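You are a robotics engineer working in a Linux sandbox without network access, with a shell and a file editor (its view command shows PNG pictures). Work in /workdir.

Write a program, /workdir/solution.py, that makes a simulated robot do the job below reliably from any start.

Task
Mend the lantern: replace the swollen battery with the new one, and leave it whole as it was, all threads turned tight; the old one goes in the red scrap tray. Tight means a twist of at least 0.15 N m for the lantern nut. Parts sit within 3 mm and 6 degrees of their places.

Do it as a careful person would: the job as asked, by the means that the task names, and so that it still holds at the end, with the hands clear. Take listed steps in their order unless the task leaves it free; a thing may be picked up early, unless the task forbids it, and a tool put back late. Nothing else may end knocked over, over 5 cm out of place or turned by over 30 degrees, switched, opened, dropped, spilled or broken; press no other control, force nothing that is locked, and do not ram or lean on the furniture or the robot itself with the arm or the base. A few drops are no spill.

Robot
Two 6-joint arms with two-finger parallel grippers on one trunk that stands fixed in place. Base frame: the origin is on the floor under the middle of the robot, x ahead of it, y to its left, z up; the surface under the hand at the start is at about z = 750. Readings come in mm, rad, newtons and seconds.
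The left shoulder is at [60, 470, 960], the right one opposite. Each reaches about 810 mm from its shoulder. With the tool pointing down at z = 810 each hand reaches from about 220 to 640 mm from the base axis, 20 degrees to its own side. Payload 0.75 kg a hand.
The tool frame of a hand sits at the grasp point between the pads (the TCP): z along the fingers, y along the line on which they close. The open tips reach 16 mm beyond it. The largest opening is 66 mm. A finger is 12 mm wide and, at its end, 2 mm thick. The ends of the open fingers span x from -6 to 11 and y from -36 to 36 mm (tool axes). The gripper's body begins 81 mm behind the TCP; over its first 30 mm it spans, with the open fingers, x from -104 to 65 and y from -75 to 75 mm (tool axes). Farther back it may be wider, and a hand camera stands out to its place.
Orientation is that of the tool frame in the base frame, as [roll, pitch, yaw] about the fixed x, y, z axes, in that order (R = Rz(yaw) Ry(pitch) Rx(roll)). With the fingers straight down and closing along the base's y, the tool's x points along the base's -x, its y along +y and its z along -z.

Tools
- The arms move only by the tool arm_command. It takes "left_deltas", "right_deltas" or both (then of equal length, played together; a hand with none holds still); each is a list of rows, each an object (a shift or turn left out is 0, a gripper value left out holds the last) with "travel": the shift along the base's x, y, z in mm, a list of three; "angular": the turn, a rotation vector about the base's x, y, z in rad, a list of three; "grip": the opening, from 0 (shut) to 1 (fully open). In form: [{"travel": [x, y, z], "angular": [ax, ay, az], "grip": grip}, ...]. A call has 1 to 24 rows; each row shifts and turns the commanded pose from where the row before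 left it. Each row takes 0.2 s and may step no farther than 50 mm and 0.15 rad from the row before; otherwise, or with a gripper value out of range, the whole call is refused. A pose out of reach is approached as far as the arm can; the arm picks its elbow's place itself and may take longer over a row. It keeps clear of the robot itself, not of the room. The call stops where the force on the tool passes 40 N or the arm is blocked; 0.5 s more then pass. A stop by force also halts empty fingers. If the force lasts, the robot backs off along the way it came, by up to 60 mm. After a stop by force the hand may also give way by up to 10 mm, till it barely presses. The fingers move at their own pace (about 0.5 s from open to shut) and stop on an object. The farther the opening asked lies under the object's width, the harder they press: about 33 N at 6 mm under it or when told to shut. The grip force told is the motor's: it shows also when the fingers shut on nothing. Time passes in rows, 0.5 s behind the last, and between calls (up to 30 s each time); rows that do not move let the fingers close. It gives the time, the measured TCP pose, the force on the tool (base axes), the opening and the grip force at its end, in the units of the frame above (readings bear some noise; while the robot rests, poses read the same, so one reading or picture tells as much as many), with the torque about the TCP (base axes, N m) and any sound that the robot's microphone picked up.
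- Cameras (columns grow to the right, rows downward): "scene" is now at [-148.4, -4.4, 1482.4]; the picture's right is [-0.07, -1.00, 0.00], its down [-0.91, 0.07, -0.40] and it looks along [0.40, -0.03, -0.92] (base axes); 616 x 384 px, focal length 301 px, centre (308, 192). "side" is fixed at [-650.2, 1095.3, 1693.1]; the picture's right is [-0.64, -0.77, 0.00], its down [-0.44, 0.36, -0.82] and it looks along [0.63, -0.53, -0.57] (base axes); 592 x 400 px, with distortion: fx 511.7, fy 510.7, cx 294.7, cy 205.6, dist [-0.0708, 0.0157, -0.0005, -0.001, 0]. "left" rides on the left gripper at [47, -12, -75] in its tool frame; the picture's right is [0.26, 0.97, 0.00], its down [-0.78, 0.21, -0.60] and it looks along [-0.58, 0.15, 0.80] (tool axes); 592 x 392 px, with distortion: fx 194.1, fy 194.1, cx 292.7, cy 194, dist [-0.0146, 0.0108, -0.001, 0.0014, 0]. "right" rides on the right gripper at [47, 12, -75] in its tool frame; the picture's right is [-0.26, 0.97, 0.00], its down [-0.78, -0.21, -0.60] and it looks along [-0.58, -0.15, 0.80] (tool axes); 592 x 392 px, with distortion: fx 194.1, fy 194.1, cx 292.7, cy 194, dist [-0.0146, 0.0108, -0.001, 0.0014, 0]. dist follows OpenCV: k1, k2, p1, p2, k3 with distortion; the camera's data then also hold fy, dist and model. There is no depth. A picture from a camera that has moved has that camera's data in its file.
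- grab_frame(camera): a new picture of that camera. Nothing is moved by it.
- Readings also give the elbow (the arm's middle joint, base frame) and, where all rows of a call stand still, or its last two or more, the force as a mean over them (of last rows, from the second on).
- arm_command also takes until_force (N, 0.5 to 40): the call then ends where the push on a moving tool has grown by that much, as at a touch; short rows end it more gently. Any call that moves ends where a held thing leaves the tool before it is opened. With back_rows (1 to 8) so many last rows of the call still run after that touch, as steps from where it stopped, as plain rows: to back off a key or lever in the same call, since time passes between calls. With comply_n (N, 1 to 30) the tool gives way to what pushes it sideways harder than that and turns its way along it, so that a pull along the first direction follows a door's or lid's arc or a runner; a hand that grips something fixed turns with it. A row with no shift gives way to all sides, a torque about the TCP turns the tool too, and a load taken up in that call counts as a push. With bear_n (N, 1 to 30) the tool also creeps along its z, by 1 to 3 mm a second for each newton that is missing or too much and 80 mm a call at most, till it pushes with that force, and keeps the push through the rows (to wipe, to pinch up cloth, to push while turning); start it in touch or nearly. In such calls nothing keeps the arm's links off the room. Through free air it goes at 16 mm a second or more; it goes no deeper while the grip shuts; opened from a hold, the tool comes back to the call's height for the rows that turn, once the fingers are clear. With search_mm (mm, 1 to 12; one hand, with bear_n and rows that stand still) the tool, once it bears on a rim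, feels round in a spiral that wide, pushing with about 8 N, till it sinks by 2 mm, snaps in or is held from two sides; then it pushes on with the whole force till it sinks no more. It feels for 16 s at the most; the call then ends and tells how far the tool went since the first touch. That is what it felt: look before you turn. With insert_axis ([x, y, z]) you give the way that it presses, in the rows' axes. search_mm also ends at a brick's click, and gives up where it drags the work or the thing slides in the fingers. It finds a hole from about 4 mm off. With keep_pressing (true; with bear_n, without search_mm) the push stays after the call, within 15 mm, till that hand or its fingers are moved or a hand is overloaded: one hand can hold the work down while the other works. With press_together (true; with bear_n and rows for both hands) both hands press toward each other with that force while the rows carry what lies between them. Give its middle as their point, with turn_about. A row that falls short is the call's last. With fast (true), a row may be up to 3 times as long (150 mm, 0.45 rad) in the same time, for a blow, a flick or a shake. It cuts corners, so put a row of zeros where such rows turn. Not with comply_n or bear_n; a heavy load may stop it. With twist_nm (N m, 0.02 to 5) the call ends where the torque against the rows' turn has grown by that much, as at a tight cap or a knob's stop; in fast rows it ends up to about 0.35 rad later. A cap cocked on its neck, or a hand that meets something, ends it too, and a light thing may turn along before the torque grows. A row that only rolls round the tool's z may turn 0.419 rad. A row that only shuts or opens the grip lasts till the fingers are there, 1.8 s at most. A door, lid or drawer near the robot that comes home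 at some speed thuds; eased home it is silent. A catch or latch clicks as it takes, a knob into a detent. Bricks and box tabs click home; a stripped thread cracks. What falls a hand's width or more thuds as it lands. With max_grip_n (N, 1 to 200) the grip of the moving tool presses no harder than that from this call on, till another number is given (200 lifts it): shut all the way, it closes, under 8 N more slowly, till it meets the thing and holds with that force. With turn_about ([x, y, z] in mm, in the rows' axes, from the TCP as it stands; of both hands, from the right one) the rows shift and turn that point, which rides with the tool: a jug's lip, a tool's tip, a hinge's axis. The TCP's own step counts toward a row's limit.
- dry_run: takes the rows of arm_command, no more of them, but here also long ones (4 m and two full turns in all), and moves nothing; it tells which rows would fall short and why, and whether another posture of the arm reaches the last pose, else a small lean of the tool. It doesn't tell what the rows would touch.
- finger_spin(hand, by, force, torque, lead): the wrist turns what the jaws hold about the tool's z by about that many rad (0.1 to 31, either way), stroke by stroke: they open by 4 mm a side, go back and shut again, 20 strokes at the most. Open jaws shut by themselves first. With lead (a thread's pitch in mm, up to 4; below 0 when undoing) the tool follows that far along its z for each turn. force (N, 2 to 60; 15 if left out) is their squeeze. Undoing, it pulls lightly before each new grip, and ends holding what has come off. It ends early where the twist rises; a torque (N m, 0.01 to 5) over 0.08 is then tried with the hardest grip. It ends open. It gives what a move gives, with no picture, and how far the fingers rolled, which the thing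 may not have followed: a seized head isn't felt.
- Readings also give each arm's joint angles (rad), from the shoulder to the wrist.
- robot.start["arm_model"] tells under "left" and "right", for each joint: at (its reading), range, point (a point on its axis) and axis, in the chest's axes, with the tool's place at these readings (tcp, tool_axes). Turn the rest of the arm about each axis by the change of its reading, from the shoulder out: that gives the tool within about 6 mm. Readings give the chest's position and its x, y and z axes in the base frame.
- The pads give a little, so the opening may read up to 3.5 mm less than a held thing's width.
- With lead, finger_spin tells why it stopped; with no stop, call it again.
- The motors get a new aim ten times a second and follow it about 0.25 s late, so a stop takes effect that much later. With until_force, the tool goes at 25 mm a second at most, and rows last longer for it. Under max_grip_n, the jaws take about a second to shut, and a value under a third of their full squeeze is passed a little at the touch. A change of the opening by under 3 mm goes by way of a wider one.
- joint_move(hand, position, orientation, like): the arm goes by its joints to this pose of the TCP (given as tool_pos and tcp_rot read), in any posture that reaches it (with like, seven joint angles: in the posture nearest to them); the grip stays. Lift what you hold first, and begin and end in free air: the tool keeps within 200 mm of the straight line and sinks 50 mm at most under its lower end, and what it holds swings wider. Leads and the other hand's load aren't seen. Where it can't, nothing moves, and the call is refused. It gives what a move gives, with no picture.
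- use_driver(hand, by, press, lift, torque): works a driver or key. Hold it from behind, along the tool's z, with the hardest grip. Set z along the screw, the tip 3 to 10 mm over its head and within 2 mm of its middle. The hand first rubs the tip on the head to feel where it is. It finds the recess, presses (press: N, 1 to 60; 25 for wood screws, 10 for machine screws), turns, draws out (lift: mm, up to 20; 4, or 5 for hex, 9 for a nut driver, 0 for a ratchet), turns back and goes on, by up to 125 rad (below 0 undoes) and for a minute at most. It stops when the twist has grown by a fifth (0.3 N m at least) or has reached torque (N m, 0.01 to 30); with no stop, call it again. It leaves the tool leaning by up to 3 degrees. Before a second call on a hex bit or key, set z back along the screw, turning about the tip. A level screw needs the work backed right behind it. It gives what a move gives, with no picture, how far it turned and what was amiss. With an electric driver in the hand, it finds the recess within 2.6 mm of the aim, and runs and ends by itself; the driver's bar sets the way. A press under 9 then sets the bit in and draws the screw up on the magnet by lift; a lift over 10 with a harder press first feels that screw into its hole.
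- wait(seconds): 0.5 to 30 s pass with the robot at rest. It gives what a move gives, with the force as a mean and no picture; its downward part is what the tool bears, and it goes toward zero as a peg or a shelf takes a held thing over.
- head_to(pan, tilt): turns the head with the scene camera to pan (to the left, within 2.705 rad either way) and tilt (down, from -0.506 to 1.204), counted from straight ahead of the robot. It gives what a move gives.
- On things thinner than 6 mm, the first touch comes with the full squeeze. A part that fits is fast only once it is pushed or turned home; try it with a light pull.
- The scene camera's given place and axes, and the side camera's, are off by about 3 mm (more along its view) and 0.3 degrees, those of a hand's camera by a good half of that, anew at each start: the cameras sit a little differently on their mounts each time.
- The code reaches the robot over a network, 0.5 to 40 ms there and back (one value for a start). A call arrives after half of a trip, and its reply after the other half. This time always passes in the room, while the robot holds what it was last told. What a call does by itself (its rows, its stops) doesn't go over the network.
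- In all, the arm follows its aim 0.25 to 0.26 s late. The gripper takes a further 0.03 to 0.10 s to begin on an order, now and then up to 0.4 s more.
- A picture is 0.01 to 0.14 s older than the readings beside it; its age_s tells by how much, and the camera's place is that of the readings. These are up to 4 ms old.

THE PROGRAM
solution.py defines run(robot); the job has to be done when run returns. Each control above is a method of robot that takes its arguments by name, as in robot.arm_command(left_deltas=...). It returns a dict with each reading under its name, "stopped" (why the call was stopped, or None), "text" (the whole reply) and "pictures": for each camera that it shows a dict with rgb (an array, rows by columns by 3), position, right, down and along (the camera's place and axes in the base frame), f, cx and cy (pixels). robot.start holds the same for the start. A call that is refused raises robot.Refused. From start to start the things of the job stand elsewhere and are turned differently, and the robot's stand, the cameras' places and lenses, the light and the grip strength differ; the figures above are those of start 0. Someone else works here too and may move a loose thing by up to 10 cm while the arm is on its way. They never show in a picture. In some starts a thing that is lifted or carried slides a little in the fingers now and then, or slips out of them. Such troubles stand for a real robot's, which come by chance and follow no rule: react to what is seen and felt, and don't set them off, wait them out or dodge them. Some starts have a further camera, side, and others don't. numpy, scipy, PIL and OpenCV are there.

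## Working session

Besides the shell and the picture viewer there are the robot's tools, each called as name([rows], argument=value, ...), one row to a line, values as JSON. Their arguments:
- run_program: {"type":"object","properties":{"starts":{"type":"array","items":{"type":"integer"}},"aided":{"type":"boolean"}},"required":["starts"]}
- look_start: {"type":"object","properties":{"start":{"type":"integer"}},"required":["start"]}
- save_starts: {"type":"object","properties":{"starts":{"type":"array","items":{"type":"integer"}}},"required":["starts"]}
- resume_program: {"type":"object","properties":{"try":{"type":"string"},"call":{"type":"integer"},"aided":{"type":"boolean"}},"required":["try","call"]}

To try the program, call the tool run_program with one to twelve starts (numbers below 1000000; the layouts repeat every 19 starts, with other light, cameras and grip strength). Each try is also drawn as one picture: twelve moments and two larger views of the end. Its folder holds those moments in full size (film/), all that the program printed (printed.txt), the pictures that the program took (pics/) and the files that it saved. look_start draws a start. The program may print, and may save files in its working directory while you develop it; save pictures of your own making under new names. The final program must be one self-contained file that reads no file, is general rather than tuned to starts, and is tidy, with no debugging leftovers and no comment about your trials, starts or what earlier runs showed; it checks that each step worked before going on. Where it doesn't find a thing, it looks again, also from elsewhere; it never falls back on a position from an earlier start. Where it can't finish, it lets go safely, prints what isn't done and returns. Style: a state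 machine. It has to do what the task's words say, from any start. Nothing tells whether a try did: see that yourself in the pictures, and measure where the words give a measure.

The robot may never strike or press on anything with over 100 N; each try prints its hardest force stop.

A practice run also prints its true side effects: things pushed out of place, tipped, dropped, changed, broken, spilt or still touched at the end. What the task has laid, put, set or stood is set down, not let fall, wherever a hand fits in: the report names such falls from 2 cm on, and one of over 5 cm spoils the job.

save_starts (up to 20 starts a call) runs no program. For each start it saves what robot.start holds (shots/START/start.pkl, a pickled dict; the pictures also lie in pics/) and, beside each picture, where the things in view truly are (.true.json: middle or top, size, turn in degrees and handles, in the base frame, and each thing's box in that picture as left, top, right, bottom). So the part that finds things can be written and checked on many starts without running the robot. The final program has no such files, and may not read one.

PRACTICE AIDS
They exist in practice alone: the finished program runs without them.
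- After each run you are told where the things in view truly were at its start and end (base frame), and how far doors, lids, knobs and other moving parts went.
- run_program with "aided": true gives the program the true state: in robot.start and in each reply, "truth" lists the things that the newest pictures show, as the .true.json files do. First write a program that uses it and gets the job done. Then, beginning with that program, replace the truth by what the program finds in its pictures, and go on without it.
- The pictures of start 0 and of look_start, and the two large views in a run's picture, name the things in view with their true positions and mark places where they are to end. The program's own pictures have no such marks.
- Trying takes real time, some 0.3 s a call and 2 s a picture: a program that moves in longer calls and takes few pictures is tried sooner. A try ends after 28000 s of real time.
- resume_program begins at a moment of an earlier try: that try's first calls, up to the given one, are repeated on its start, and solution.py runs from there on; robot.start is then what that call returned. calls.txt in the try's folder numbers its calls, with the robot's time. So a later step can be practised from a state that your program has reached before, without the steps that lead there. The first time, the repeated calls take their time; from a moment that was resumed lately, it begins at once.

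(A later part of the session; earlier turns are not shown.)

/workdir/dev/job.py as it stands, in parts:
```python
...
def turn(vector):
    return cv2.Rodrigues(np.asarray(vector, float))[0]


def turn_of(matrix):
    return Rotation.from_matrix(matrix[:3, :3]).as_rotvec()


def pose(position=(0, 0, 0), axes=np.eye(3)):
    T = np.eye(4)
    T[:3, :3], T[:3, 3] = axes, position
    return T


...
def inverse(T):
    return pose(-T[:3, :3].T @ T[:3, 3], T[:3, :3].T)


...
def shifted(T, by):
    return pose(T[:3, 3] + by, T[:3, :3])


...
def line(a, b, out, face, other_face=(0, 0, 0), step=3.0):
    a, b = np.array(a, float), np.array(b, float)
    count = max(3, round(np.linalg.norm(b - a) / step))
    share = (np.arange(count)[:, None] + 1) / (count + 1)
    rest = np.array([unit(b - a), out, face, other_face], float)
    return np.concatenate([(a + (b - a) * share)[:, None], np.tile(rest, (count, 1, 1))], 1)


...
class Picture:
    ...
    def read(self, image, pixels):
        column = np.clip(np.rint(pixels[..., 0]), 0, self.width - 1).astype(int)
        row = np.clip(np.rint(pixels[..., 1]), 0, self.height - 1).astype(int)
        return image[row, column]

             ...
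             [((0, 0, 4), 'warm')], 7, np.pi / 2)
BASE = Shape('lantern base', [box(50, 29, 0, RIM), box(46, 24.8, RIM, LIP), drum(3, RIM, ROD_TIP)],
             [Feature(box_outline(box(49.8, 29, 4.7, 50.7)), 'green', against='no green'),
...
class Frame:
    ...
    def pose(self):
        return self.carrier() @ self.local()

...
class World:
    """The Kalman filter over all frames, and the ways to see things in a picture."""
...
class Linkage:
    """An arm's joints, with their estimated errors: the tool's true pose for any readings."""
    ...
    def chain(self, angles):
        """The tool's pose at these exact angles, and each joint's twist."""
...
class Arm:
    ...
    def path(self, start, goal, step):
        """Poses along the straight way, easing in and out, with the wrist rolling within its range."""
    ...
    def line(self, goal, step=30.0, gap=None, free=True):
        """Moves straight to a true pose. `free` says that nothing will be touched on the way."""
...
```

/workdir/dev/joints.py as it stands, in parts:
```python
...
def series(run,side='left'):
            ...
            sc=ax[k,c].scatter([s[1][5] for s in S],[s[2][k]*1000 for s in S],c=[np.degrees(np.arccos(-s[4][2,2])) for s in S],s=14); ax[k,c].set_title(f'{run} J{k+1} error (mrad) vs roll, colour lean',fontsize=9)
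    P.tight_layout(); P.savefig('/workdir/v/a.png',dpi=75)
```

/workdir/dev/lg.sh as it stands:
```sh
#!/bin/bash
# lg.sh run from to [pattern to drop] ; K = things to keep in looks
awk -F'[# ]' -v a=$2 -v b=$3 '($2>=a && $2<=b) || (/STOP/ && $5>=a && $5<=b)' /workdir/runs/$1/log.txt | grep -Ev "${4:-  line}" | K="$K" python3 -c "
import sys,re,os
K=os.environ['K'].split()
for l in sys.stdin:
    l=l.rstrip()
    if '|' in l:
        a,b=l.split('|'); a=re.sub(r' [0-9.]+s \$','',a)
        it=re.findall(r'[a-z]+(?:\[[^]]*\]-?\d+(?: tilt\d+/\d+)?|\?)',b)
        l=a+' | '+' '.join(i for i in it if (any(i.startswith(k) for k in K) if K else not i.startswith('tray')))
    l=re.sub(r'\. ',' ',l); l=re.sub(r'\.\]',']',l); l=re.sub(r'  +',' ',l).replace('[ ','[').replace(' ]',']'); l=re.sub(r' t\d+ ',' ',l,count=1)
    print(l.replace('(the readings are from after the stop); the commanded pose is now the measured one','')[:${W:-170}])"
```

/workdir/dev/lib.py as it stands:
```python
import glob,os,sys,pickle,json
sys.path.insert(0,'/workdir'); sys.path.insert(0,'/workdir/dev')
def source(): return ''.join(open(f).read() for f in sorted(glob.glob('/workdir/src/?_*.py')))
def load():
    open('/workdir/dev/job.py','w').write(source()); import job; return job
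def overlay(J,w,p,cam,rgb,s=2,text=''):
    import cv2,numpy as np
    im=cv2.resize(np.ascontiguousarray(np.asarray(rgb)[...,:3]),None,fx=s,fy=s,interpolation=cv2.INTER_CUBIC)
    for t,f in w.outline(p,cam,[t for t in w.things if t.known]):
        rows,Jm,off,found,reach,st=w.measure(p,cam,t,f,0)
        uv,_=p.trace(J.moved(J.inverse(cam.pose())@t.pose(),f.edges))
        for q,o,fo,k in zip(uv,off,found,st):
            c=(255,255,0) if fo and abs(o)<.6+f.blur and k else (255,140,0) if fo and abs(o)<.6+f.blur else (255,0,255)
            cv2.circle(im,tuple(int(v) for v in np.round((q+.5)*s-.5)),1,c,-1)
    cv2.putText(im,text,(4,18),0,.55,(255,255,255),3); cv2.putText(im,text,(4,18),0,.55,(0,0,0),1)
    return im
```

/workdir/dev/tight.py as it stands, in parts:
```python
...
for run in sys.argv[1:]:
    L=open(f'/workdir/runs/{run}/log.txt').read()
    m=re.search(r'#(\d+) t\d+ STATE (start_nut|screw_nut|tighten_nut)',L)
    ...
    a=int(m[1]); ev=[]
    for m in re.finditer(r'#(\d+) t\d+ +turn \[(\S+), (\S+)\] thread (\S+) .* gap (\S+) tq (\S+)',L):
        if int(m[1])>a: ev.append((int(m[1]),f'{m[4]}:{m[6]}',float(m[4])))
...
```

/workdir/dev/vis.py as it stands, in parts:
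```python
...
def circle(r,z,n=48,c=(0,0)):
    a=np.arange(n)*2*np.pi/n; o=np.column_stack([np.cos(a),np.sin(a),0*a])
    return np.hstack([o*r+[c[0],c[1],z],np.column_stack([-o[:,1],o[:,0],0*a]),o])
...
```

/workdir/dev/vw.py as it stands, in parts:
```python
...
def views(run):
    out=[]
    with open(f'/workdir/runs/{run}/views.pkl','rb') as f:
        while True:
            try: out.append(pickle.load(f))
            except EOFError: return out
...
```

```bash
cd /workdir/runs; f(){ awk -F'[# ]' -v a=$2 -v b=$3 '$2>=a && $2<=b' $1/raw.txt | sed -E 's/  +/ /g; s/\[ /[/g; s/\. / /g; s/ a\[[^]]*\]//' | cut -c1-170; echo; }; f 016_start1 466 489; grep -n "STATE tighten" 016_start12/log.txt 016_start2/log.txt 016_start7/log.txt
```

```text
#466 l n1 d[0 0 0.] -> [313.7, 74.7, 918.1] j[998 475 1374 5 1339 -2655] g55.6 F[-2.5, 3.7, -2.0] T-0.02 
#467 l n2 d[0.2 -0.8 14.3] -> [313.3, 75.6, 921.5] j[998 475 1361 5 1360 -2655] g55.6 F[-0.8, 0.4, -5.1] T0.0 
#468 l n13 d[0 0 0.] -> [313.5, 75.2, 922.5] j[998 473 1360 5 1360 2621] g55.6 F[-1.1, 0.9, -4.7] T-0.01 
#470 l n2 d[-3.5 0.2 -17 ] -> [312.5, 74.4, 916.6] j[998 473 1382 10 1330 2635] g55.6 F[1.8, -1.7, 0.4] T-0.03 
#471 l n1 d[0 0 0.] -> [312.3, 74.4, 916.6] j[998 473 1382 10 1330 2637] g26.7 F[2.0, -2.0, 0.7] T0.0 
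#472 l n18 d[-1.1 4.5 -18.3] -> [313.1, 75.7, 915.4] j[997 475 1384 7 1328 -2656] g26.7 F[2.7, -5.3, 15.4] T0.04 
#473 l n1 d[3.5 -3 18.3] -> [312.9, 75.6, 915.3] j[998 475 1384 7 1328 -2658] g26.7 F[-0.3, -0.8, -0.8] T-0.03 
#474 l n1 d[0 0 0.] -> [312.6, 76.2, 915.4] j[998 475 1384 7 1333 -2658] g55.9 F[-0.3, 1.3, -1.6] T-0.01 
#475 l n2 d[0 -0.3 14.1] -> [311.7, 77.7, 917.7] j[998 475 1375 5 1354 -2658] g55.9 F[-0.8, 0.2, -6.1] T0.0 
#476 l n13 d[0 0 0.] -> [312.2, 77.0, 921.0] j[998 469 1372 7 1354 2616] g55.9 F[4.4, -6.9, -0.8] T0.03 
#478 l n2 d[-3 0.4 -22.7] -> [312.5, 75.8, 916.4] j[998 469 1389 7 1325 2632] g55.9 F[2.2, -2.2, 4.2] T-0.03 
#479 l n1 d[0 0 0.] -> [312.0, 76.0, 913.4] j[1000 475 1389 7 1326 2635] g26.7 F[0.4, 1.7, 2.4] T0.0 
#480 l n10 d[-2 6.1 -17.9] -> [312.6, 76.4, 913.5] j[998 475 1391 3 1325 2044] g26.7 F[1.8, -4.0, 19.1] T0.11 
#481 l n8 d[0 0 0.] -> [313.0, 76.6, 913.5] j[998 475 1391 3 1325 1445] g26.7 F[1.3, -2.0, 17.5] T0.14 
#482 l n5 d[0 0 0.] -> [313.1, 76.5, 913.5] j[998 475 1389 3 1323 1201] g26.7 F[-0.5, -0.7, 15.9] T0.18 
#483 l n5 d[0 0 0.] -> [313.1, 76.4, 913.4] j[998 475 1391 3 1323 951] g26.7 F[3.3, -6.3, 21.0] T0.17 
#484 l n5 d[0 0 0.] -> [313.0, 76.4, 913.4] j[998 473 1391 3 1321 705] g26.7 F[3.4, -7.2, 20.3] T0.2 
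#485 l n5 d[0 0 0.] -> [312.8, 76.4, 913.4] j[998 473 1393 3 1321 457] g26.7 F[3.8, -7.0, 20.6] T0.24 
#486 l n5 d[0 0 0.] -> [312.6, 76.3, 913.4] j[998 473 1393 5 1321 209] g26.7 F[2.6, -4.5, 18.9] T0.33 
#487 l n5 d[0 0 0.] -> [312.3, 76.3, 913.4] j[998 473 1393 5 1323 -33] g26.7 F[0.3, -3.7, 20.2] T0.37 
#488 l n1 d[4.2 -5.7 24.3] -> [312.1, 76.3, 913.3] j[998 473 1393 7 1323 -37] g26.7 F[-1.5, 3.4, -2.6] T0.0 
#489 l n1 d[0 0 0.] -> [311.9, 76.2, 913.5] j[998 473 1391 7 1325 -37] g37.8 F[-1.7, 3.2, -1.2] T0.01 

016_start12/log.txt:506:#478 t614 STATE tighten_nut
016_start2/log.txt:506:#484 t635 STATE tighten_nut
016_start2/log.txt:543:#526 t697 STATE tighten_nut
016_start7/log.txt:482:#464 t588 STATE tighten_nut
```

```bash
cd /workdir/dev; cat > drift.py <<'E'
import sys,re
from vw import *
for run in sys.argv[1:]:
    L=open(f'/workdir/runs/{run}/log.txt').read()
    ev=[(int(m[1]),m[2][:9]+':') for m in re.finditer(r'#(\d+) t\d+ STATE (\w+)',L)]+[(int(m[1]),'t') for m in re.finditer(r'#(\d+) t\d+ +turn ',L)]
    first=last=None
    for v in views(run):
        b=v['truth'].get('lantern base')
        if b and 'centre' in b:
            c=np.r_[b['centre'][:2],b['yaw']]
            if first is None: first=last=c
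            if np.abs(c-last).max()>=2: ev.append((v['n']+.5,'(%d,%d,%d)'%tuple(c-first))); last=c
    print(run,first,' '.join(e for _,e in sorted(ev)).replace('t t','tt').replace('t t','tt'))
E
OMP_NUM_THREADS=1 python drift.py 016_start{1,2,3,7,10,11,12,14}
```

```text
016_start1 [310.  65. -45.] survey: unscrew_n: ttttttt (-1,2,0) t remove_gl: remove_de: find_old_: scrap_old: fit_new_b: fit_deck: fit_globe: start_nut: start_nut: (-1,0,1) t (-3,3,1) screw_nut: (-2,1,1) ttttttighten_n: ttttttt inspect: t (-5,4,-1)
016_start2 [352. 116. -62.] survey: unscrew_n: unscrew_n: unscrew_n: tttttt (-1,2,0) t (-3,2,1) t remove_gl: remove_de: find_old_: scrap_old: fit_new_b: fit_deck: fit_globe: start_nut: (-1,1,0) t (-2,4,0) screw_nut: ttttttighten_n: tttttttt (-4,5,0) ttttttttttighten_n: (4,2,-10) tt inspect: t
016_start3 [495. 166. -85.] survey: unscrew_n: unscrew_n: tttttttt (1,-2,2) t (-3,-1,1) t (-5,-1,3) t remove_gl: remove_de: find_old_: scrap_old: fit_new_b: fit_new_b: fit_new_b: (-6,1,1) (-8,2,0) (-9,2,2) (-9,4,1) fit_new_b: (-9,4,-1) fit_new_b: (-11,6,0) fit_deck: fit_globe: start_nut: (-10,4,-1) t (-14,7,-1) screw_nut: ttt (-15,8,-3) t (-17,9,-3) tt (-20,9,-5) ttighten_n: ttttt (-22,11,-5) ttttt (-24,13,-5) ttttt (-27,14,-5) tttttttt inspect: t (-30,17,-7)
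016_start7 [366. 134. -82.] survey: unscrew_n: ttttttt (-2,1,1) t remove_gl: remove_de: find_old_: scrap_old: fit_new_b: fit_deck: fit_globe: start_nut: (0,-1,1) t (-2,-1,-6) screw_nut: (0,-2,-6) ttttttighten_n: tttttttttttttttttttt inspect: t (-4,-3,-16)
016_start10 [330.  28. -55.] survey: unscrew_n: tttttt (-4,2,1) t (-6,3,0) t remove_gl: remove_de: find_old_: scrap_old: fit_new_b: fit_deck: fit_globe: start_nut: t (-5,5,-1) screw_nut: (-3,4,-1) ttt (-5,5,-1) tttighten_n: (-5,7,-2) ttttttttttttttttt inspect: t
016_start11 [406.  86. -83.] survey: unscrew_n: tttt (-2,2,0) tt (-3,4,0) (-2,0,0) t (-3,2,0) t remove_gl: remove_de: find_old_: scrap_old: fit_new_b: fit_deck: fit_globe: start_nut: (-2,0,1) t (-2,3,-1) screw_nut: ttttttighten_n: ttttttttttttttt inspect: t (-2,2,-3)
016_start12 [487. 114. -81.] survey: unscrew_n: tt (3,-1,0) ttt (4,2,0) t (3,4,0) t (5,3,0) (3,7,-2) t remove_gl: remove_de: find_old_: scrap_old: scrap_old: scrap_old: fit_new_b: fit_deck: fit_globe: start_nut: (5,7,-2) t (3,8,-2) screw_nut: (5,7,-2) ttttttighten_n: tttttttttttt (3,8,-3) tttttttttt inspect: t (2,8,-5)
016_start14 [457.  59. -99.] survey: unscrew_n: tt (-2,1,0) tttt (-7,5,0) (-7,7,-2) t (-9,8,-2) (-10,10,-2) t remove_gl: remove_de: find_old_: scrap_old: scrap_old: fit_new_b: fit_deck: fit_globe: start_nut: t (-14,13,-4) screw_nut: (-16,14,-4) tt (-19,16,-5) t (-22,17,-6) t (-24,18,-7) ttighten_n: (-25,18,-9) tttttttttttttttt inspect: t (-27,19,-10)
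```

```bash
cd /workdir/runs; f(){ awk -F'[# ]' -v a=$2 -v b=$3 '$2>=a && $2<=b' $1/raw.txt | sed -E 's/  +/ /g; s/\[ /[/g; s/\. / /g; s/ a\[[^]]*\]//' | cut -c1-170; echo; }; n=$(grep "STATE screw_nut" 016_start14/log.txt | sed -E 's/#([0-9]+).*/\1/'); f 016_start14 $((n+9)) $((n+34)); K="base nut" ../dev/lg.sh 016_start14 $((n+9)) $((n+34)) grip
```

```text
#506 l n1 d[0 0 0.] -> [442.5, 68.1, 919.5] j[836 778 836 -72 1517 2628] g26.7 F[-10.1, 11.1, -0.3] T0.01 
#507 l n18 d[-3.5 5 -17.5] -> [442.9, 69.4, 918.4] j[833 780 836 -68 1520 -2665] g26.7 F[-2.7, 4.5, 10.3] T0.04 
#508 l n1 d[3.3 -1.9 26.6] -> [442.8, 69.5, 918.5] j[833 780 836 -65 1522 -2669] g26.7 F[-0.6, 0.2, -1.2] T-0.05 
#509 l n1 d[0 0 0.] -> [442.6, 69.6, 918.6] j[831 780 836 -65 1522 -2669] g55.8 F[3.3, -4.8, 0.7] T0.0 
#510 l n2 d[-0 -0.1 20.1] -> [441.6, 71.6, 923.8] j[829 778 822 -61 1546 -2672] g55.8 F[0.7, -0.5, -6.0] T-0.02 
#511 l n13 d[0 0 0.] -> [442.9, 70.9, 933.3] j[831 766 813 -68 1552 2621] g55.8 F[4.2, -3.6, -0.6] T-0.01 
#513 l n2 d[-3 -0.2 -35.5] -> [441.7, 68.9, 915.9] j[836 775 853 -73 1504 2634] g55.8 F[1.6, -1.4, 3.9] T0.0 
#514 l n2 d[2.7 0 29.6] -> [440.9, 69.5, 918.8] j[836 775 843 -70 1522 2632] g55.8 F[2.0, -3.0, -3.5] T0.02 
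#516 l n1 d[0 0 0.] -> [440.8, 70.5, 920.7] j[834 773 841 -68 1527 2630] g26.7 F[-4.7, 4.4, -2.2] T0.01 
#517 l n18 d[-4.7 4.5 -39.5] -> [440.3, 71.0, 918.0] j[833 778 841 -65 1531 -2663] g26.7 F[-1.6, 1.9, 10.2] T0.02 
#518 l n1 d[2.4 -2.7 24.9] -> [439.3, 71.6, 918.1] j[831 778 840 -59 1536 -2670] g26.7 F[-7.1, 7.0, -0.5] T0.0 
#519 l n1 d[0 0 0.] -> [439.1, 72.0, 919.9] j[831 778 834 -59 1545 -2667] g55.4 F[-7.7, 8.6, -4.2] T-0.03 
#520 l n2 d[-1 0.7 21.3] -> [438.3, 72.3, 927.4] j[831 778 810 -56 1574 -2669] g55.4 F[-0.8, 1.5, -5.5] T0.0 
#521 l n13 d[0 0 0.] -> [439.2, 73.1, 933.0] j[829 764 817 -59 1571 2618] g55.4 F[-1.2, 1.3, -3.6] T-0.02 
#523 l n2 d[-0.8 -2.5 -12 ] -> [438.6, 70.6, 916.8] j[838 761 876 -73 1499 2632] g55.4 F[14.3, -15.8, 1.8] T-0.01 
#525 l n1 d[0 0 0.] -> [438.7, 70.6, 917.0] j[838 759 880 -73 1496 2632] g26.1 F[14.2, -14.3, 1.1] T-0.03 
#526 l n18 d[-2.7 4.5 -37.6] -> [438.8, 71.3, 916.1] j[836 757 887 -70 1491 -2665] g26.1 F[-4.0, 4.3, 9.4] T0.03 
#527 l n1 d[3.1 -2.7 26.3] -> [436.8, 71.8, 916.0] j[836 757 885 -65 1501 -2667] g26.1 F[-8.9, 9.7, -0.9] T-0.02 
#528 l n1 d[0 0 0.] -> [438.1, 72.0, 917.4] j[836 757 883 -68 1503 -2667] g56.1 F[-6.6, 7.7, -3.3] T0.0 
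#529 l n2 d[-0.4 0.4 20.3] -> [437.7, 71.5, 926.6] j[836 757 850 -66 1534 -2669] g56.1 F[-1.5, 2.0, -4.7] T0.03 
#530 l n13 d[0 0 0.] -> [438.9, 72.6, 930.8] j[834 745 859 -68 1529 2630] g56.1 F[1.7, -1.0, -1.9] T-0.03 

#507 turn [-5.3, 10.0] thread 1.69 nutz 146.4 yaw 79.3 gap 26.7 tq 0.04
#510 line l [449.6 68.8 926.8] err [-1.1 2 0.2] [4 7 -0] F [0.7, -0.5, -6.0]
#512 look l [449.8 70.2 936.4] y106.0 t0.3 g55.8 | base[8.4 -3.9 0.5]1 nut[7.3 -4.7 0.5]0
#513 line l [448.3 68.3 921] err [0.4 -0.1 -2] [2 -3 3] F [1.6, -1.4, 3.9]
#514 line l [448.3 68.3 921] err [-0.5 0.4 0.9] [6 2 2] F [2.0, -3.0, -3.5]
#515 look l [447.7 68.9 921.9] y106.2 t0.3 g55.8 | base[8.4 -3.9 0.5]0 nut[7.3 -4.7 0.4]0
#517 turn [-5.3, 10.0] thread 2.53 nutz 145.6 yaw 77.4 gap 26.7 tq 0.02
#520 line l [445.8 71.3 928.2] err [-0.8 0.3 2.5] [2 5 -2] F [-0.8, 1.5, -5.5]
#522 look l [446 72.3 936.1] y105.8 t1.1 g55.4 | base[8.1 -5 0.5]3 nut[7.1 -4.6 0.8]0
#523 line l [446.1 69.4 920.3] err [-0.6 0.5 -0.6] [5 -2 -1] F [14.3, -15.8, 1.8]
#524 look l [445.3 69.9 919.6] y106.1 t0.3 g55.4 | base[8 -4.8 0.5]0 nut[6.9 -4.4 0.7]0
#526 turn [-5.3, 10.0] thread 3.37 nutz 144.9 yaw 76.4 gap 26.1 tq 0.03
#529 line l [444.8 71.3 925.3] err [-0.4 -0.5 4.2] [-1 3 -0] F [-1.5, 2.0, -4.7]
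#531 look l [445.6 71.9 933.7] y106.3 t0.2 g56.1 | base[7.5 -4.8 0.5]1 nut[7.7 -5.3 -0.2]0
```

```bash
cd /workdir/dev; cat > jp.py <<'E'
import sys
from joints import *
S=series(sys.argv[1]); a,b=int(sys.argv[2]),int(sys.argv[3])
for n,q,e,sd,T,g in S:
    if a<=n<=b: print(n,(q*1000).round(),'err',e*1000,'z',round(T[2,3]),'sd',(sd[:3]*1000).max().round(),sd[3:].max().round(1))
E
OMP_NUM_THREADS=1 python jp.py 016_start2 0 135 | sed -E 's/  +/ /g; s/\[ /[/g; s/\. / /g; s/\.\]/]/g'; K="board base nut tray" ./lg.sh 016_start2 0 62 "line|grip"
```

```text
13 [845 -72 1777 0 1440 843] err [0.8 28.4 -32.3 -60.4 -15.8 -47.2] z 1024 sd 7.0 2.2
16 [857 389 1164 49 1614 -2656] err [49.4 7.9 -2.1 -108.5 -38.4 11.3] z 1018 sd 3.0 0.9
18 [848 415 1351 65 1403 -2660] err [53.2 3.6 5.4 -112.9 -43.3 15.8] z 950 sd 3.0 0.6
44 [824 426 852 94 1895 -2677] err [56 -3.3 17.4 -114.8 -52.4 17.6] z 1092 sd 3.0 1.1
46 [829 372 1403 105 1398 -2646] err [54.8 0.3 8.9 -114.2 -49.2 18.9] z 955 sd 3.0 0.6
52 [827 410 1478 105 1292 -2646] err [55.3 0.6 8.4 -115.1 -48.7 21 ] z 915 sd 3.0 0.4
59 [829 403 1468 103 1304 -2653] err [55.9 -0.2 11.9 -115.2 -52.8 23.4] z 921 sd 3.0 0.5
67 [826 398 1468 112 1302 -2656] err [56.7 -0.7 12 -117.3 -52.2 20.4] z 923 sd 3.0 0.5
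75 [824 398 1470 113 1300 -2662] err [55 1.7 8.3 -115.7 -48.3 28.7] z 923 sd 3.0 0.5
83 [826 400 1461 112 1316 -2660] err [55.2 0.7 7.2 -116.8 -47.9 23.4] z 925 sd 3.0 0.5
92 [824 396 1459 113 1316 -2665] err [55.6 1 10 -115.3 -49.9 25.5] z 927 sd 3.0 0.5
98 [824 407 1445 113 1344 2616] err [56.7 -1.5 11 -117 -51.7 20.5] z 927 sd 3.0 0.5
105 [826 396 1459 113 1321 -2658] err [57.4 2.9 7.4 -117.6 -47.4 22.3] z 927 sd 3.0 0.5
111 [829 393 1459 110 1333 2632] err [53.2 3 4.1 -113.7 -45.1 18.4] z 929 sd 3.0 0.5
118 [829 384 1468 110 1314 -2653] err [58.9 0.8 10.9 -118.5 -50.5 22.8] z 929 sd 3.0 0.5
120 [829 389 1487 110 1297 -2662] err [58.6 0.4 9.7 -117.8 -51.4 18.9] z 922 sd 3.0 0.4
125 [826 380 1461 115 1335 2634] err [55.8 1.1 7.1 -115.6 -47.8 17.4] z 934 sd 4.0 0.5
128 [932 953 417 112 1819 -54] err [51.1 52.5 -88.2 -115.5 5.3 14.5] z 941 sd 3.0 0.6
130 [932 997 843 113 1347 -54] err [49.6 10.2 -12.2 -114.4 -31 11.3] z 791 sd 6.0 0.9
#0 STATE survey
#8 look head | board? tray? base[2.8 -0.7 0.5]-2 nut[1.8 -1.7 0]0
#10 look head | board? tray? base[3 -0.7 0.5]-2 nut[2.1 -1.7 0]0
#10 leaflet 229.2
#13 look l [282 222.8 1023.1] y-1.3 t3.0 g66.1 | board[-24.6 0.4 0.5]1 tray?
#13 STATE unscrew_nut
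#16 look l [353.2 114.6 1021.6] y157.5 t0.5 g38.0 | board[-20.8 1.1 0.5]1
#18 DOUBT repair board
#18 look l [349.4 110.8 952.4] y157.6 t0.9 g38.0 | tray?
#18 SETBACK unscrew_nut Setback('the lantern nut is not where it was')
#18 RECOVER
#27 look head | tray? base[2.3 -0.4 0.5]-2 nut[1.4 -1.4 0]0
#29 look head | board? tray? base[2.6 -0.5 0.5]-2 nut[1.7 -1.5 0]0
#29 STATE unscrew_nut
#32 DOUBT repair board
#32 DOUBT new battery
#32 look l [353.7 115.1 1091.4] y158.0 t1.1 g38.0 | tray? base[-12.9 4.2 0.5]-1 nut[-13.7 3.3 0]0
#32 SETBACK unscrew_nut Setback('the new battery has moved')
#32 RECOVER
#41 look head | board? tray? base[-0.3 -0.4 0.5]-2 nut[-1.1 -1.3 0]0
#41 STATE unscrew_nut
#44 DOUBT repair board
#44 look l [352.8 114.7 1093.6] y157.6 t0.6 g38.0 | tray? base[-9.1 3.4 0.5]-1 nut[-9.9 2.5 0.1]0
#46 look l [343.4 118.5 955.2] y158.7 t0.4 g38.0 | tray? base[-8.9 3.4 0.5]-1 nut[-9.8 2.5 0.1]0
#51 lower 22.0..0.0 -> -0.3
#52 look l [343.6 119.6 915.9] y158.8 t0.1 g38.0 | tray? base[-8.8 3.3 0.5]-1 nut[-9.7 2.4 0.1]0
#54 turn [5.3, 10.0] thread 5.46 nutz 142.9 yaw 117.4 gap 26.2 tq -0.15
#59 look l [343.6 118.9 921.6] y158.3 t0.3 g56.2 | tray? base[-9 3.5 0.5]-1 nut[-9.8 2.7 -0.1]0
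#62 turn [5.3, 10.0] thread 4.62 nutz 143.7 yaw 117.3 gap 26.2 tq -0.12
```

```bash
cd /workdir/dev; cat > jall.py <<'E'
import sys,glob,os
from joints import *
np.set_printoptions(linewidth=200,suppress=True,precision=0)
for run in sys.argv[1:]:
  for side in ('left','right'):
    f=f'/tmp/j_{run}_{side}.pkl'
    if not os.path.exists(f):
        try: S=series(run,side)
        except Exception as e: S=[]
        pickle.dump(S,open(f,'wb'))
    S=[s for s in pickle.load(open(f,'rb')) if s[3][:3].max()<.005]
    if len(S)<2: continue
    class Rb: start=pickle.load(open(f'/workdir/shots/{int(run.split("start")[1])%19}/start.pkl','rb'))
    L=Linkage(World(),Rb.start,side)
    E=np.array([s[2] for s in S])*1000
    P=np.array([np.r_[turn_of(s[4]@inverse(L.chain(s[1])[0]))*1000,s[4][:3,3]-L.chain(s[1])[0][:3,3]] for s in S])
    print(run[4:],side[0],len(S),'J',np.median(E,0),'sd',E.std(0),'tool',np.median(P,0),'sd',P.std(0))
E
(OMP_NUM_THREADS=1 python jall.py 016_start{1,2,3,7} > /tmp/o1 2>&1 & OMP_NUM_THREADS=1 python jall.py 016_start{10,11,12,14} > /tmp/o2 2>&1; wait); (OMP_NUM_THREADS=1 python jall.py 011_start{5,6} 010_start0 > /tmp/o3 2>&1 & OMP_NUM_THREADS=1 python jall.py 011_start{8,9} 009_start15 > /tmp/o4 2>&1; wait); cat /tmp/o[1-4] | sed -E 's/  +/ /g; s/\[ /[/g; s/\. / /g; s/\.\]/]/g'
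```

```text
start1 l 81 J [17.8 -19.2 28.5 -1.3 -51.9 13.5] sd [2.2 10.5 21.7 2.4 11.3 4.8] tool [-35.1 -24.3 -4.6 -5.1 -7.1 1 ] sd [4.8 4.9 6.7 1.1 1 1.5]
start1 r 4 J [-28.8 15.1 -4.8 5.4 27 -4.4] sd [2.1 1.2 3 3.3 2.1 5.1] tool [-34.6 15.3 -33.2 10.6 -10.8 -6.3] sd [0.8 4.8 4.5 0.9 1.2 0.2]
start2 l 85 J [56.2 3.6 4.6 -115.6 -44.5 19.3] sd [4.6 7.3 12.5 8.1 8 10 ] tool [44.3 -105.8 -73.1 2.1 -7.2 -3.3] sd [9.3 11 25.6 2.5 2.5 2.7]
start2 r 4 J [-8.8 -0.9 6.3 28.2 -17.1 56.6] sd [1.9 8.3 17.8 2.9 11.2 3.4] tool [20.9 26.8 -78.4 0.8 1.6 -0.5] sd [3 3.2 9.5 0.4 0.4 1 ]
start3 l 139 J [8 -13.9 28.1 -4.9 -36.1 149.1] sd [2.3 7.4 13.9 3.7 8.9 4.9] tool [-10.2 -21.5 134.9 -1.7 -3 -0.9] sd [21.2 11.8 6.9 0.8 0.7 0.8]
start3 r 6 J [-0.8 21.8 -32.8 -15.5 42.3 -15.5] sd [5.8 10.5 19.3 11.1 10.3 14.2] tool [-36.2 5.7 11.6 2.2 -3.3 -1.7] sd [3.4 9.3 6.7 0.6 1.7 1.8]
start7 l 87 J [-10.4 4.5 -7.5 9.7 14.6 -57.9] sd [1.8 2.8 5.3 4.2 4.9 5.6] tool [4 14.1 -43 1.5 2.9 -0.3] sd [8.9 4 5.3 0.6 0.8 0.6]
start7 r 4 J [-3.8 -10.6 10.2 15.1 1.6 -54.5] sd [0.6 8.9 18.9 0.7 10.4 4.1] tool [7.3 2.2 43.8 -1.8 -1.3 2.8] sd [0.6 1.2 7.2 0.5 0.7 0.8]
start10 l 87 J [-17.4 -9 7.6 46.2 -2.5 22.2] sd [1.6 3.8 6.5 2.8 5.3 8.9] tool [-27.8 36.5 49 -0.6 1.1 2.1] sd [4.7 5.8 12.7 0.7 1.1 1.4]
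start10 r 13 J [-0.6 -5.4 9.8 12.3 -10.1 6.9] sd [2.6 5.3 11.5 4.9 6.8 4.7] tool [8.6 5.8 -13.1 -1.1 -0 0 ] sd [1.4 4.7 5.4 0.7 0.8 0.7]
start11 l 89 J [-14.5 -3.9 5.1 32.2 4.3 -53.9] sd [2.8 4.6 8.6 3.8 6.3 12 ] tool [-13.8 26.7 -29.6 -0.6 2.5 -0.1] sd [11.1 6.6 13.3 0.9 1.4 0.9]
start11 r 9 J [5.5 -14.9 25.9 15.8 -56.2 -19.9] sd [1.7 11.5 24 3.3 14.5 7.5] tool [42.1 -16.6 11.3 -1.8 5.9 -0 ] sd [6.6 7.3 11.2 1.2 1.6 1.2]
start12 l 94 J [9.7 -3.2 6.6 -23 -10.3 -42.2] sd [1.5 3.2 5.6 3 5 3.7] tool [13.9 -20.4 -53.3 -0.3 -1.3 -0.1] sd [6.3 8.5 5 0.6 0.7 0.9]
start12 r 5 J [-10.7 -43.1 70.3 51.3 -65.6 53.7] sd [0.6 2.8 4.9 1.2 3.8 1.1] tool [79.2 20.4 -64.8 -0.9 2.7 6.7] sd [1.8 1.8 9.1 0.6 0.6 0.6]
start14 l 86 J [-29.8 -9.4 5.3 72.2 8.8 19.5] sd [1.7 5.6 10.3 2.7 7.2 12.7] tool [-46.3 56 56.8 -0 4.1 2.5] sd [4.5 7.8 16.1 0.9 1.4 1.9]
start14 r 19 J [-14.1 8.9 -19.1 28.7 32.3 -32.9] sd [3.6 7.1 14 6.2 8.3 7 ] tool [-11.1 32.8 5.2 1.1 -3.9 -0.6] sd [7.7 4.2 8 0.9 1 1 ]
```

```bash
cd /workdir/dev; cat > jres.py <<'E'
import sys
from joints import *
from scipy.optimize import least_squares
np.set_printoptions(linewidth=200,suppress=True,precision=0)
ims=[]
for run in sys.argv[1:]:
    S=[s for s in pickle.load(open(f'/tmp/j_{run}_left.pkl','rb')) if s[3][:3].max()<.0055]
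    class Rb: start=pickle.load(open(f'/workdir/shots/{int(run.split("start")[1])%19}/start.pkl','rb'))
    L=Linkage(World(),Rb.start,'left')
    def res(x):
        out=[]
        for s in S:
            T=shifted(L.chain(s[1]+x[:6])[0],x[6:9])@pose(x[12:15],turn(x[9:12]))
            out.append(np.r_[turn_of(s[4]@inverse(T))*1000,s[4][:3,3]-T[:3,3]])
        return np.array(out)
    r=least_squares(lambda x:np.r_[(res(x)*[.25,.25,.25,1,1,1]).ravel(),x[6:9]/3,x[9:12]/.004,x[12:]/2],np.zeros(15),loss='soft_l1',x_scale=[.01]*6+[3]*3+[.01]*3+[3]*3)
    R=res(r.x); print(run,'sd',R.std(0).round(1).tolist(),'max',np.abs(R).max(0),'x',r.x[:6]*1000,r.x[6:9],r.x[9:12]*1000,r.x[12:])
    col=[]
    for k in range(6):
        im=np.full((130,300,3),255,np.uint8); sc=2 if k<3 else 12
        cv2.line(im,(0,65),(300,65),(200,200,200)); cv2.rectangle(im,(0,0),(299,129),(0,0,0))
        for s,e in zip(S,R):
            lean=np.arccos(-s[4][2,2])
            cv2.circle(im,(int(150+s[1][5]*48),int(65-e[k]*sc)),2,(0,0,255) if lean>.1 else (255,0,0),-1)
        cv2.putText(im,f'{run[4:]} {"rx ry rz x y z".split()[k]} +-{65/sc:.0f}',(3,12),0,.4,(0,0,0)); col.append(im)
    ims.append(np.vstack(col))
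cv2.imwrite('/workdir/v/a.png',np.hstack(ims))
E
OMP_NUM_THREADS=1 python jres.py 016_start{14,11,2,10,3}
```

```text
016_start14 sd [2.2, 2.0, 12.2, 0.6, 0.5, 0.6] max [10.  7. 54.  2.  2.  3.] x [-20.  -5.   0.  71.  11.  28.] [ 3.  4. -1.] [ 1.  1. -0.] [-0. -0. -1.]
016_start11 sd [2.5, 2.5, 10.4, 0.5, 0.5, 0.6] max [14. 10. 36.  2.  1.  2.] x [-11.   0.   2.  32.   6. -50.] [ 1.  2. -0.] [-0.  2.  0.] [-1.  0. -1.]
016_start2 sd [1.9, 2.5, 4.0, 0.7, 0.5, 0.5] max [ 9.  9. 14.  3.  1.  2.] x [  36.    7.    2. -116.  -46.   -1.] [-7. -5.  1.] [-2.  2.  0.] [-0. -0.  0.]
016_start10 sd [1.8, 2.4, 8.3, 0.5, 0.4, 0.4] max [ 9.  9. 26.  1.  1.  1.] x [-14.  -7.   5.  46.  -2.  26.] [ 1.  1. -1.] [ 1.  1. -0.] [-1. -0. -1.]
016_start3 sd [1.8, 2.8, 2.7, 0.5, 0.4, 0.5] max [ 6. 10.  9.  2.  1.  1.] x [ -0.   2.  -1.  -4. -25. 140.] [-6. -0. -0.] [ 0.  2. -0.] [-0.  0. -0.]
```

View /workdir/v/a.png

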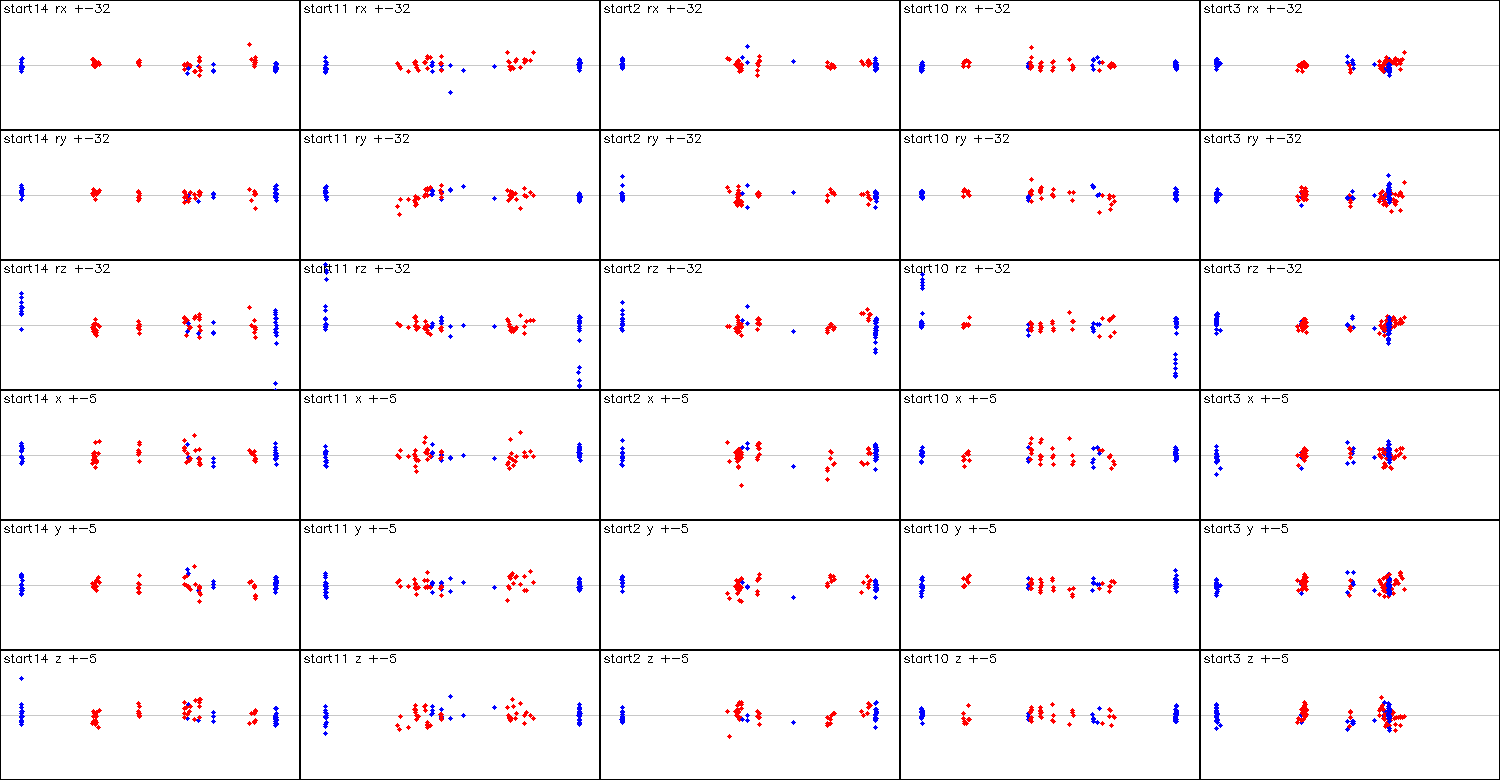

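```bash
cd /workdir/dev; grep -H -E "DOUBT|SETBACK" ../runs/016_*/log.txt | sed 's/..\/runs\/016_//; s/\/log.txt//; s/ t[0-9]* */ /' | awk -F: '{k=$1; $1=""; a[k]=a[k] ";" $0} END{for(k in a) print k, substr(a[k],1,900)}' | sed 's/DOUBT repair board/Db/g; s/Setback//g; s/  */ /g'; K="board base nut" ./lg.sh 016_start1 380 400 XXX
```

```text
start1 ; #392 Db; #392 DOUBT lantern base; #392 SETBACK start_nut ('the lantern base has moved')
start2 ; #18 Db; #18 SETBACK unscrew_nut ('the lantern nut is not where it was'); #32 Db; #32 DOUBT new battery; #32 SETBACK unscrew_nut ('the new battery has moved'); #44 Db; #152 Db; #189 Db; #277 Db; #374 Db; #518 SETBACK tighten_nut ('the turn failed the nut has left the fingers'); #528 Db
start3 ; #13 DOUBT scrap tray; #16 SETBACK unscrew_nut ('the scrap tray has moved'); #332 SETBACK fit_new_battery ('no arm can bring the new battery to a free spot'); #340 SETBACK fit_new_battery ('no arm can bring the new battery to a free spot'); #454 SETBACK fit_new_battery ('the new battery does not go into its place'); #526 SETBACK fit_new_battery ('the new battery does not go into its place')
start10 ; #33 Db; #33 DOUBT scrap tray; #59 DOUBT scrap tray; #69 Db; #69 DOUBT scrap tray; #422 DOUBT scrap tray
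start12 ; #188 SETBACK scrap_old_battery ('no arm can bring the swollen battery to a free spot'); #196 SETBACK scrap_old_battery ('no arm can bring the swollen battery to a free spot')
start14 ; #39 DOUBT scrap tray; #64 Db; #102 DOUBT scrap tray; #240 SETBACK scrap_old_battery ('the swollen battery has left the fingers')
#380 line l [310.6 66 906.7] err [0.2 0.4 -0.6] [1 -2 5] F [2.4, -2.4, 4.6]
#381 line l [310.6 66 900.9] err [-0.1 0.2 -0] [3 -1 5] F [0.9, -0.2, 3.4]
#382 line l [310.6 66 895.2] err [-0.1 0.4 0.9] [-1 -3 4] F [0.6, -1.7, 3.5]
#383 line l [310.6 66 889.4] err [0.6 -0.6 3.8] [-5 -4 3] F [2.4, -2.9, 13.2]
#384 line l [310.6 66 883.7] err [1.3 -1.7 9.3] [-18 -10 2] F [0.8, -0.9, 17.0]
#384 lower 82.0..-10.0 -> -0.7
#385 look l [311.3 64.1 893.2] y-67.7 t12.3 g54.3 | board[1.7 -1.7 0.5]-0 base[1.5 -0.9 0.5]0
#385 seated lantern globe [1.4 -2.3 -0.5] 0.2
#387 grip 66 -> 65.9
#388 line l [311.8 64.1 933.2] err [-0.4 0 -0.7] [6 3 -2] F [0.5, -0.1, -6.8]
#389 look l [311.8 64.1 932.7] y-67.7 t11.9 g65.9 | board[1.7 -1.7 0.5]-0 base[1.5 -1.1 0.5]-0
#389 STATE start_nut
#390 line l [311.8 64.1 946] err [-0.1 0.2 0.1] [1 0 2] F [0.0, -0.1, -5.9]
#391 line l [402.5 16.2 946] err [-0 -0.5 -1.4] [7 1 1] F [5.3, -5.1, 3.2]
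#392 DOUBT repair board
#392 DOUBT lantern base
#392 look l [402.6 15.6 944.7] y-41.9 t0.4 g38.1 | nut[-9 9.8 0]0
#392 SETBACK start_nut Setback('the lantern base has moved')
#392 RECOVER
#394 grip 38.1 -> 38.1
#395 line l [402.5 15.1 956] err [-2.8 4 -6.4] [8 5 1] F [-0.7, 1.1, -4.9]
#396 line l [399.7 19.1 1100] err [-46.4 61.6 -1.7] [6 4 -1] F [2.6, -3.3, -2.6]
#397 line l [300 430 1100] err [-2.6 -0.7 4.5] [-2 -17 3] F [8.2, -2.7, 4.0]
#400 look head | board? base[1.5 -1.4 0.5]-0 nut[1.3 -2 0]0
#400 STATE start_nut
```

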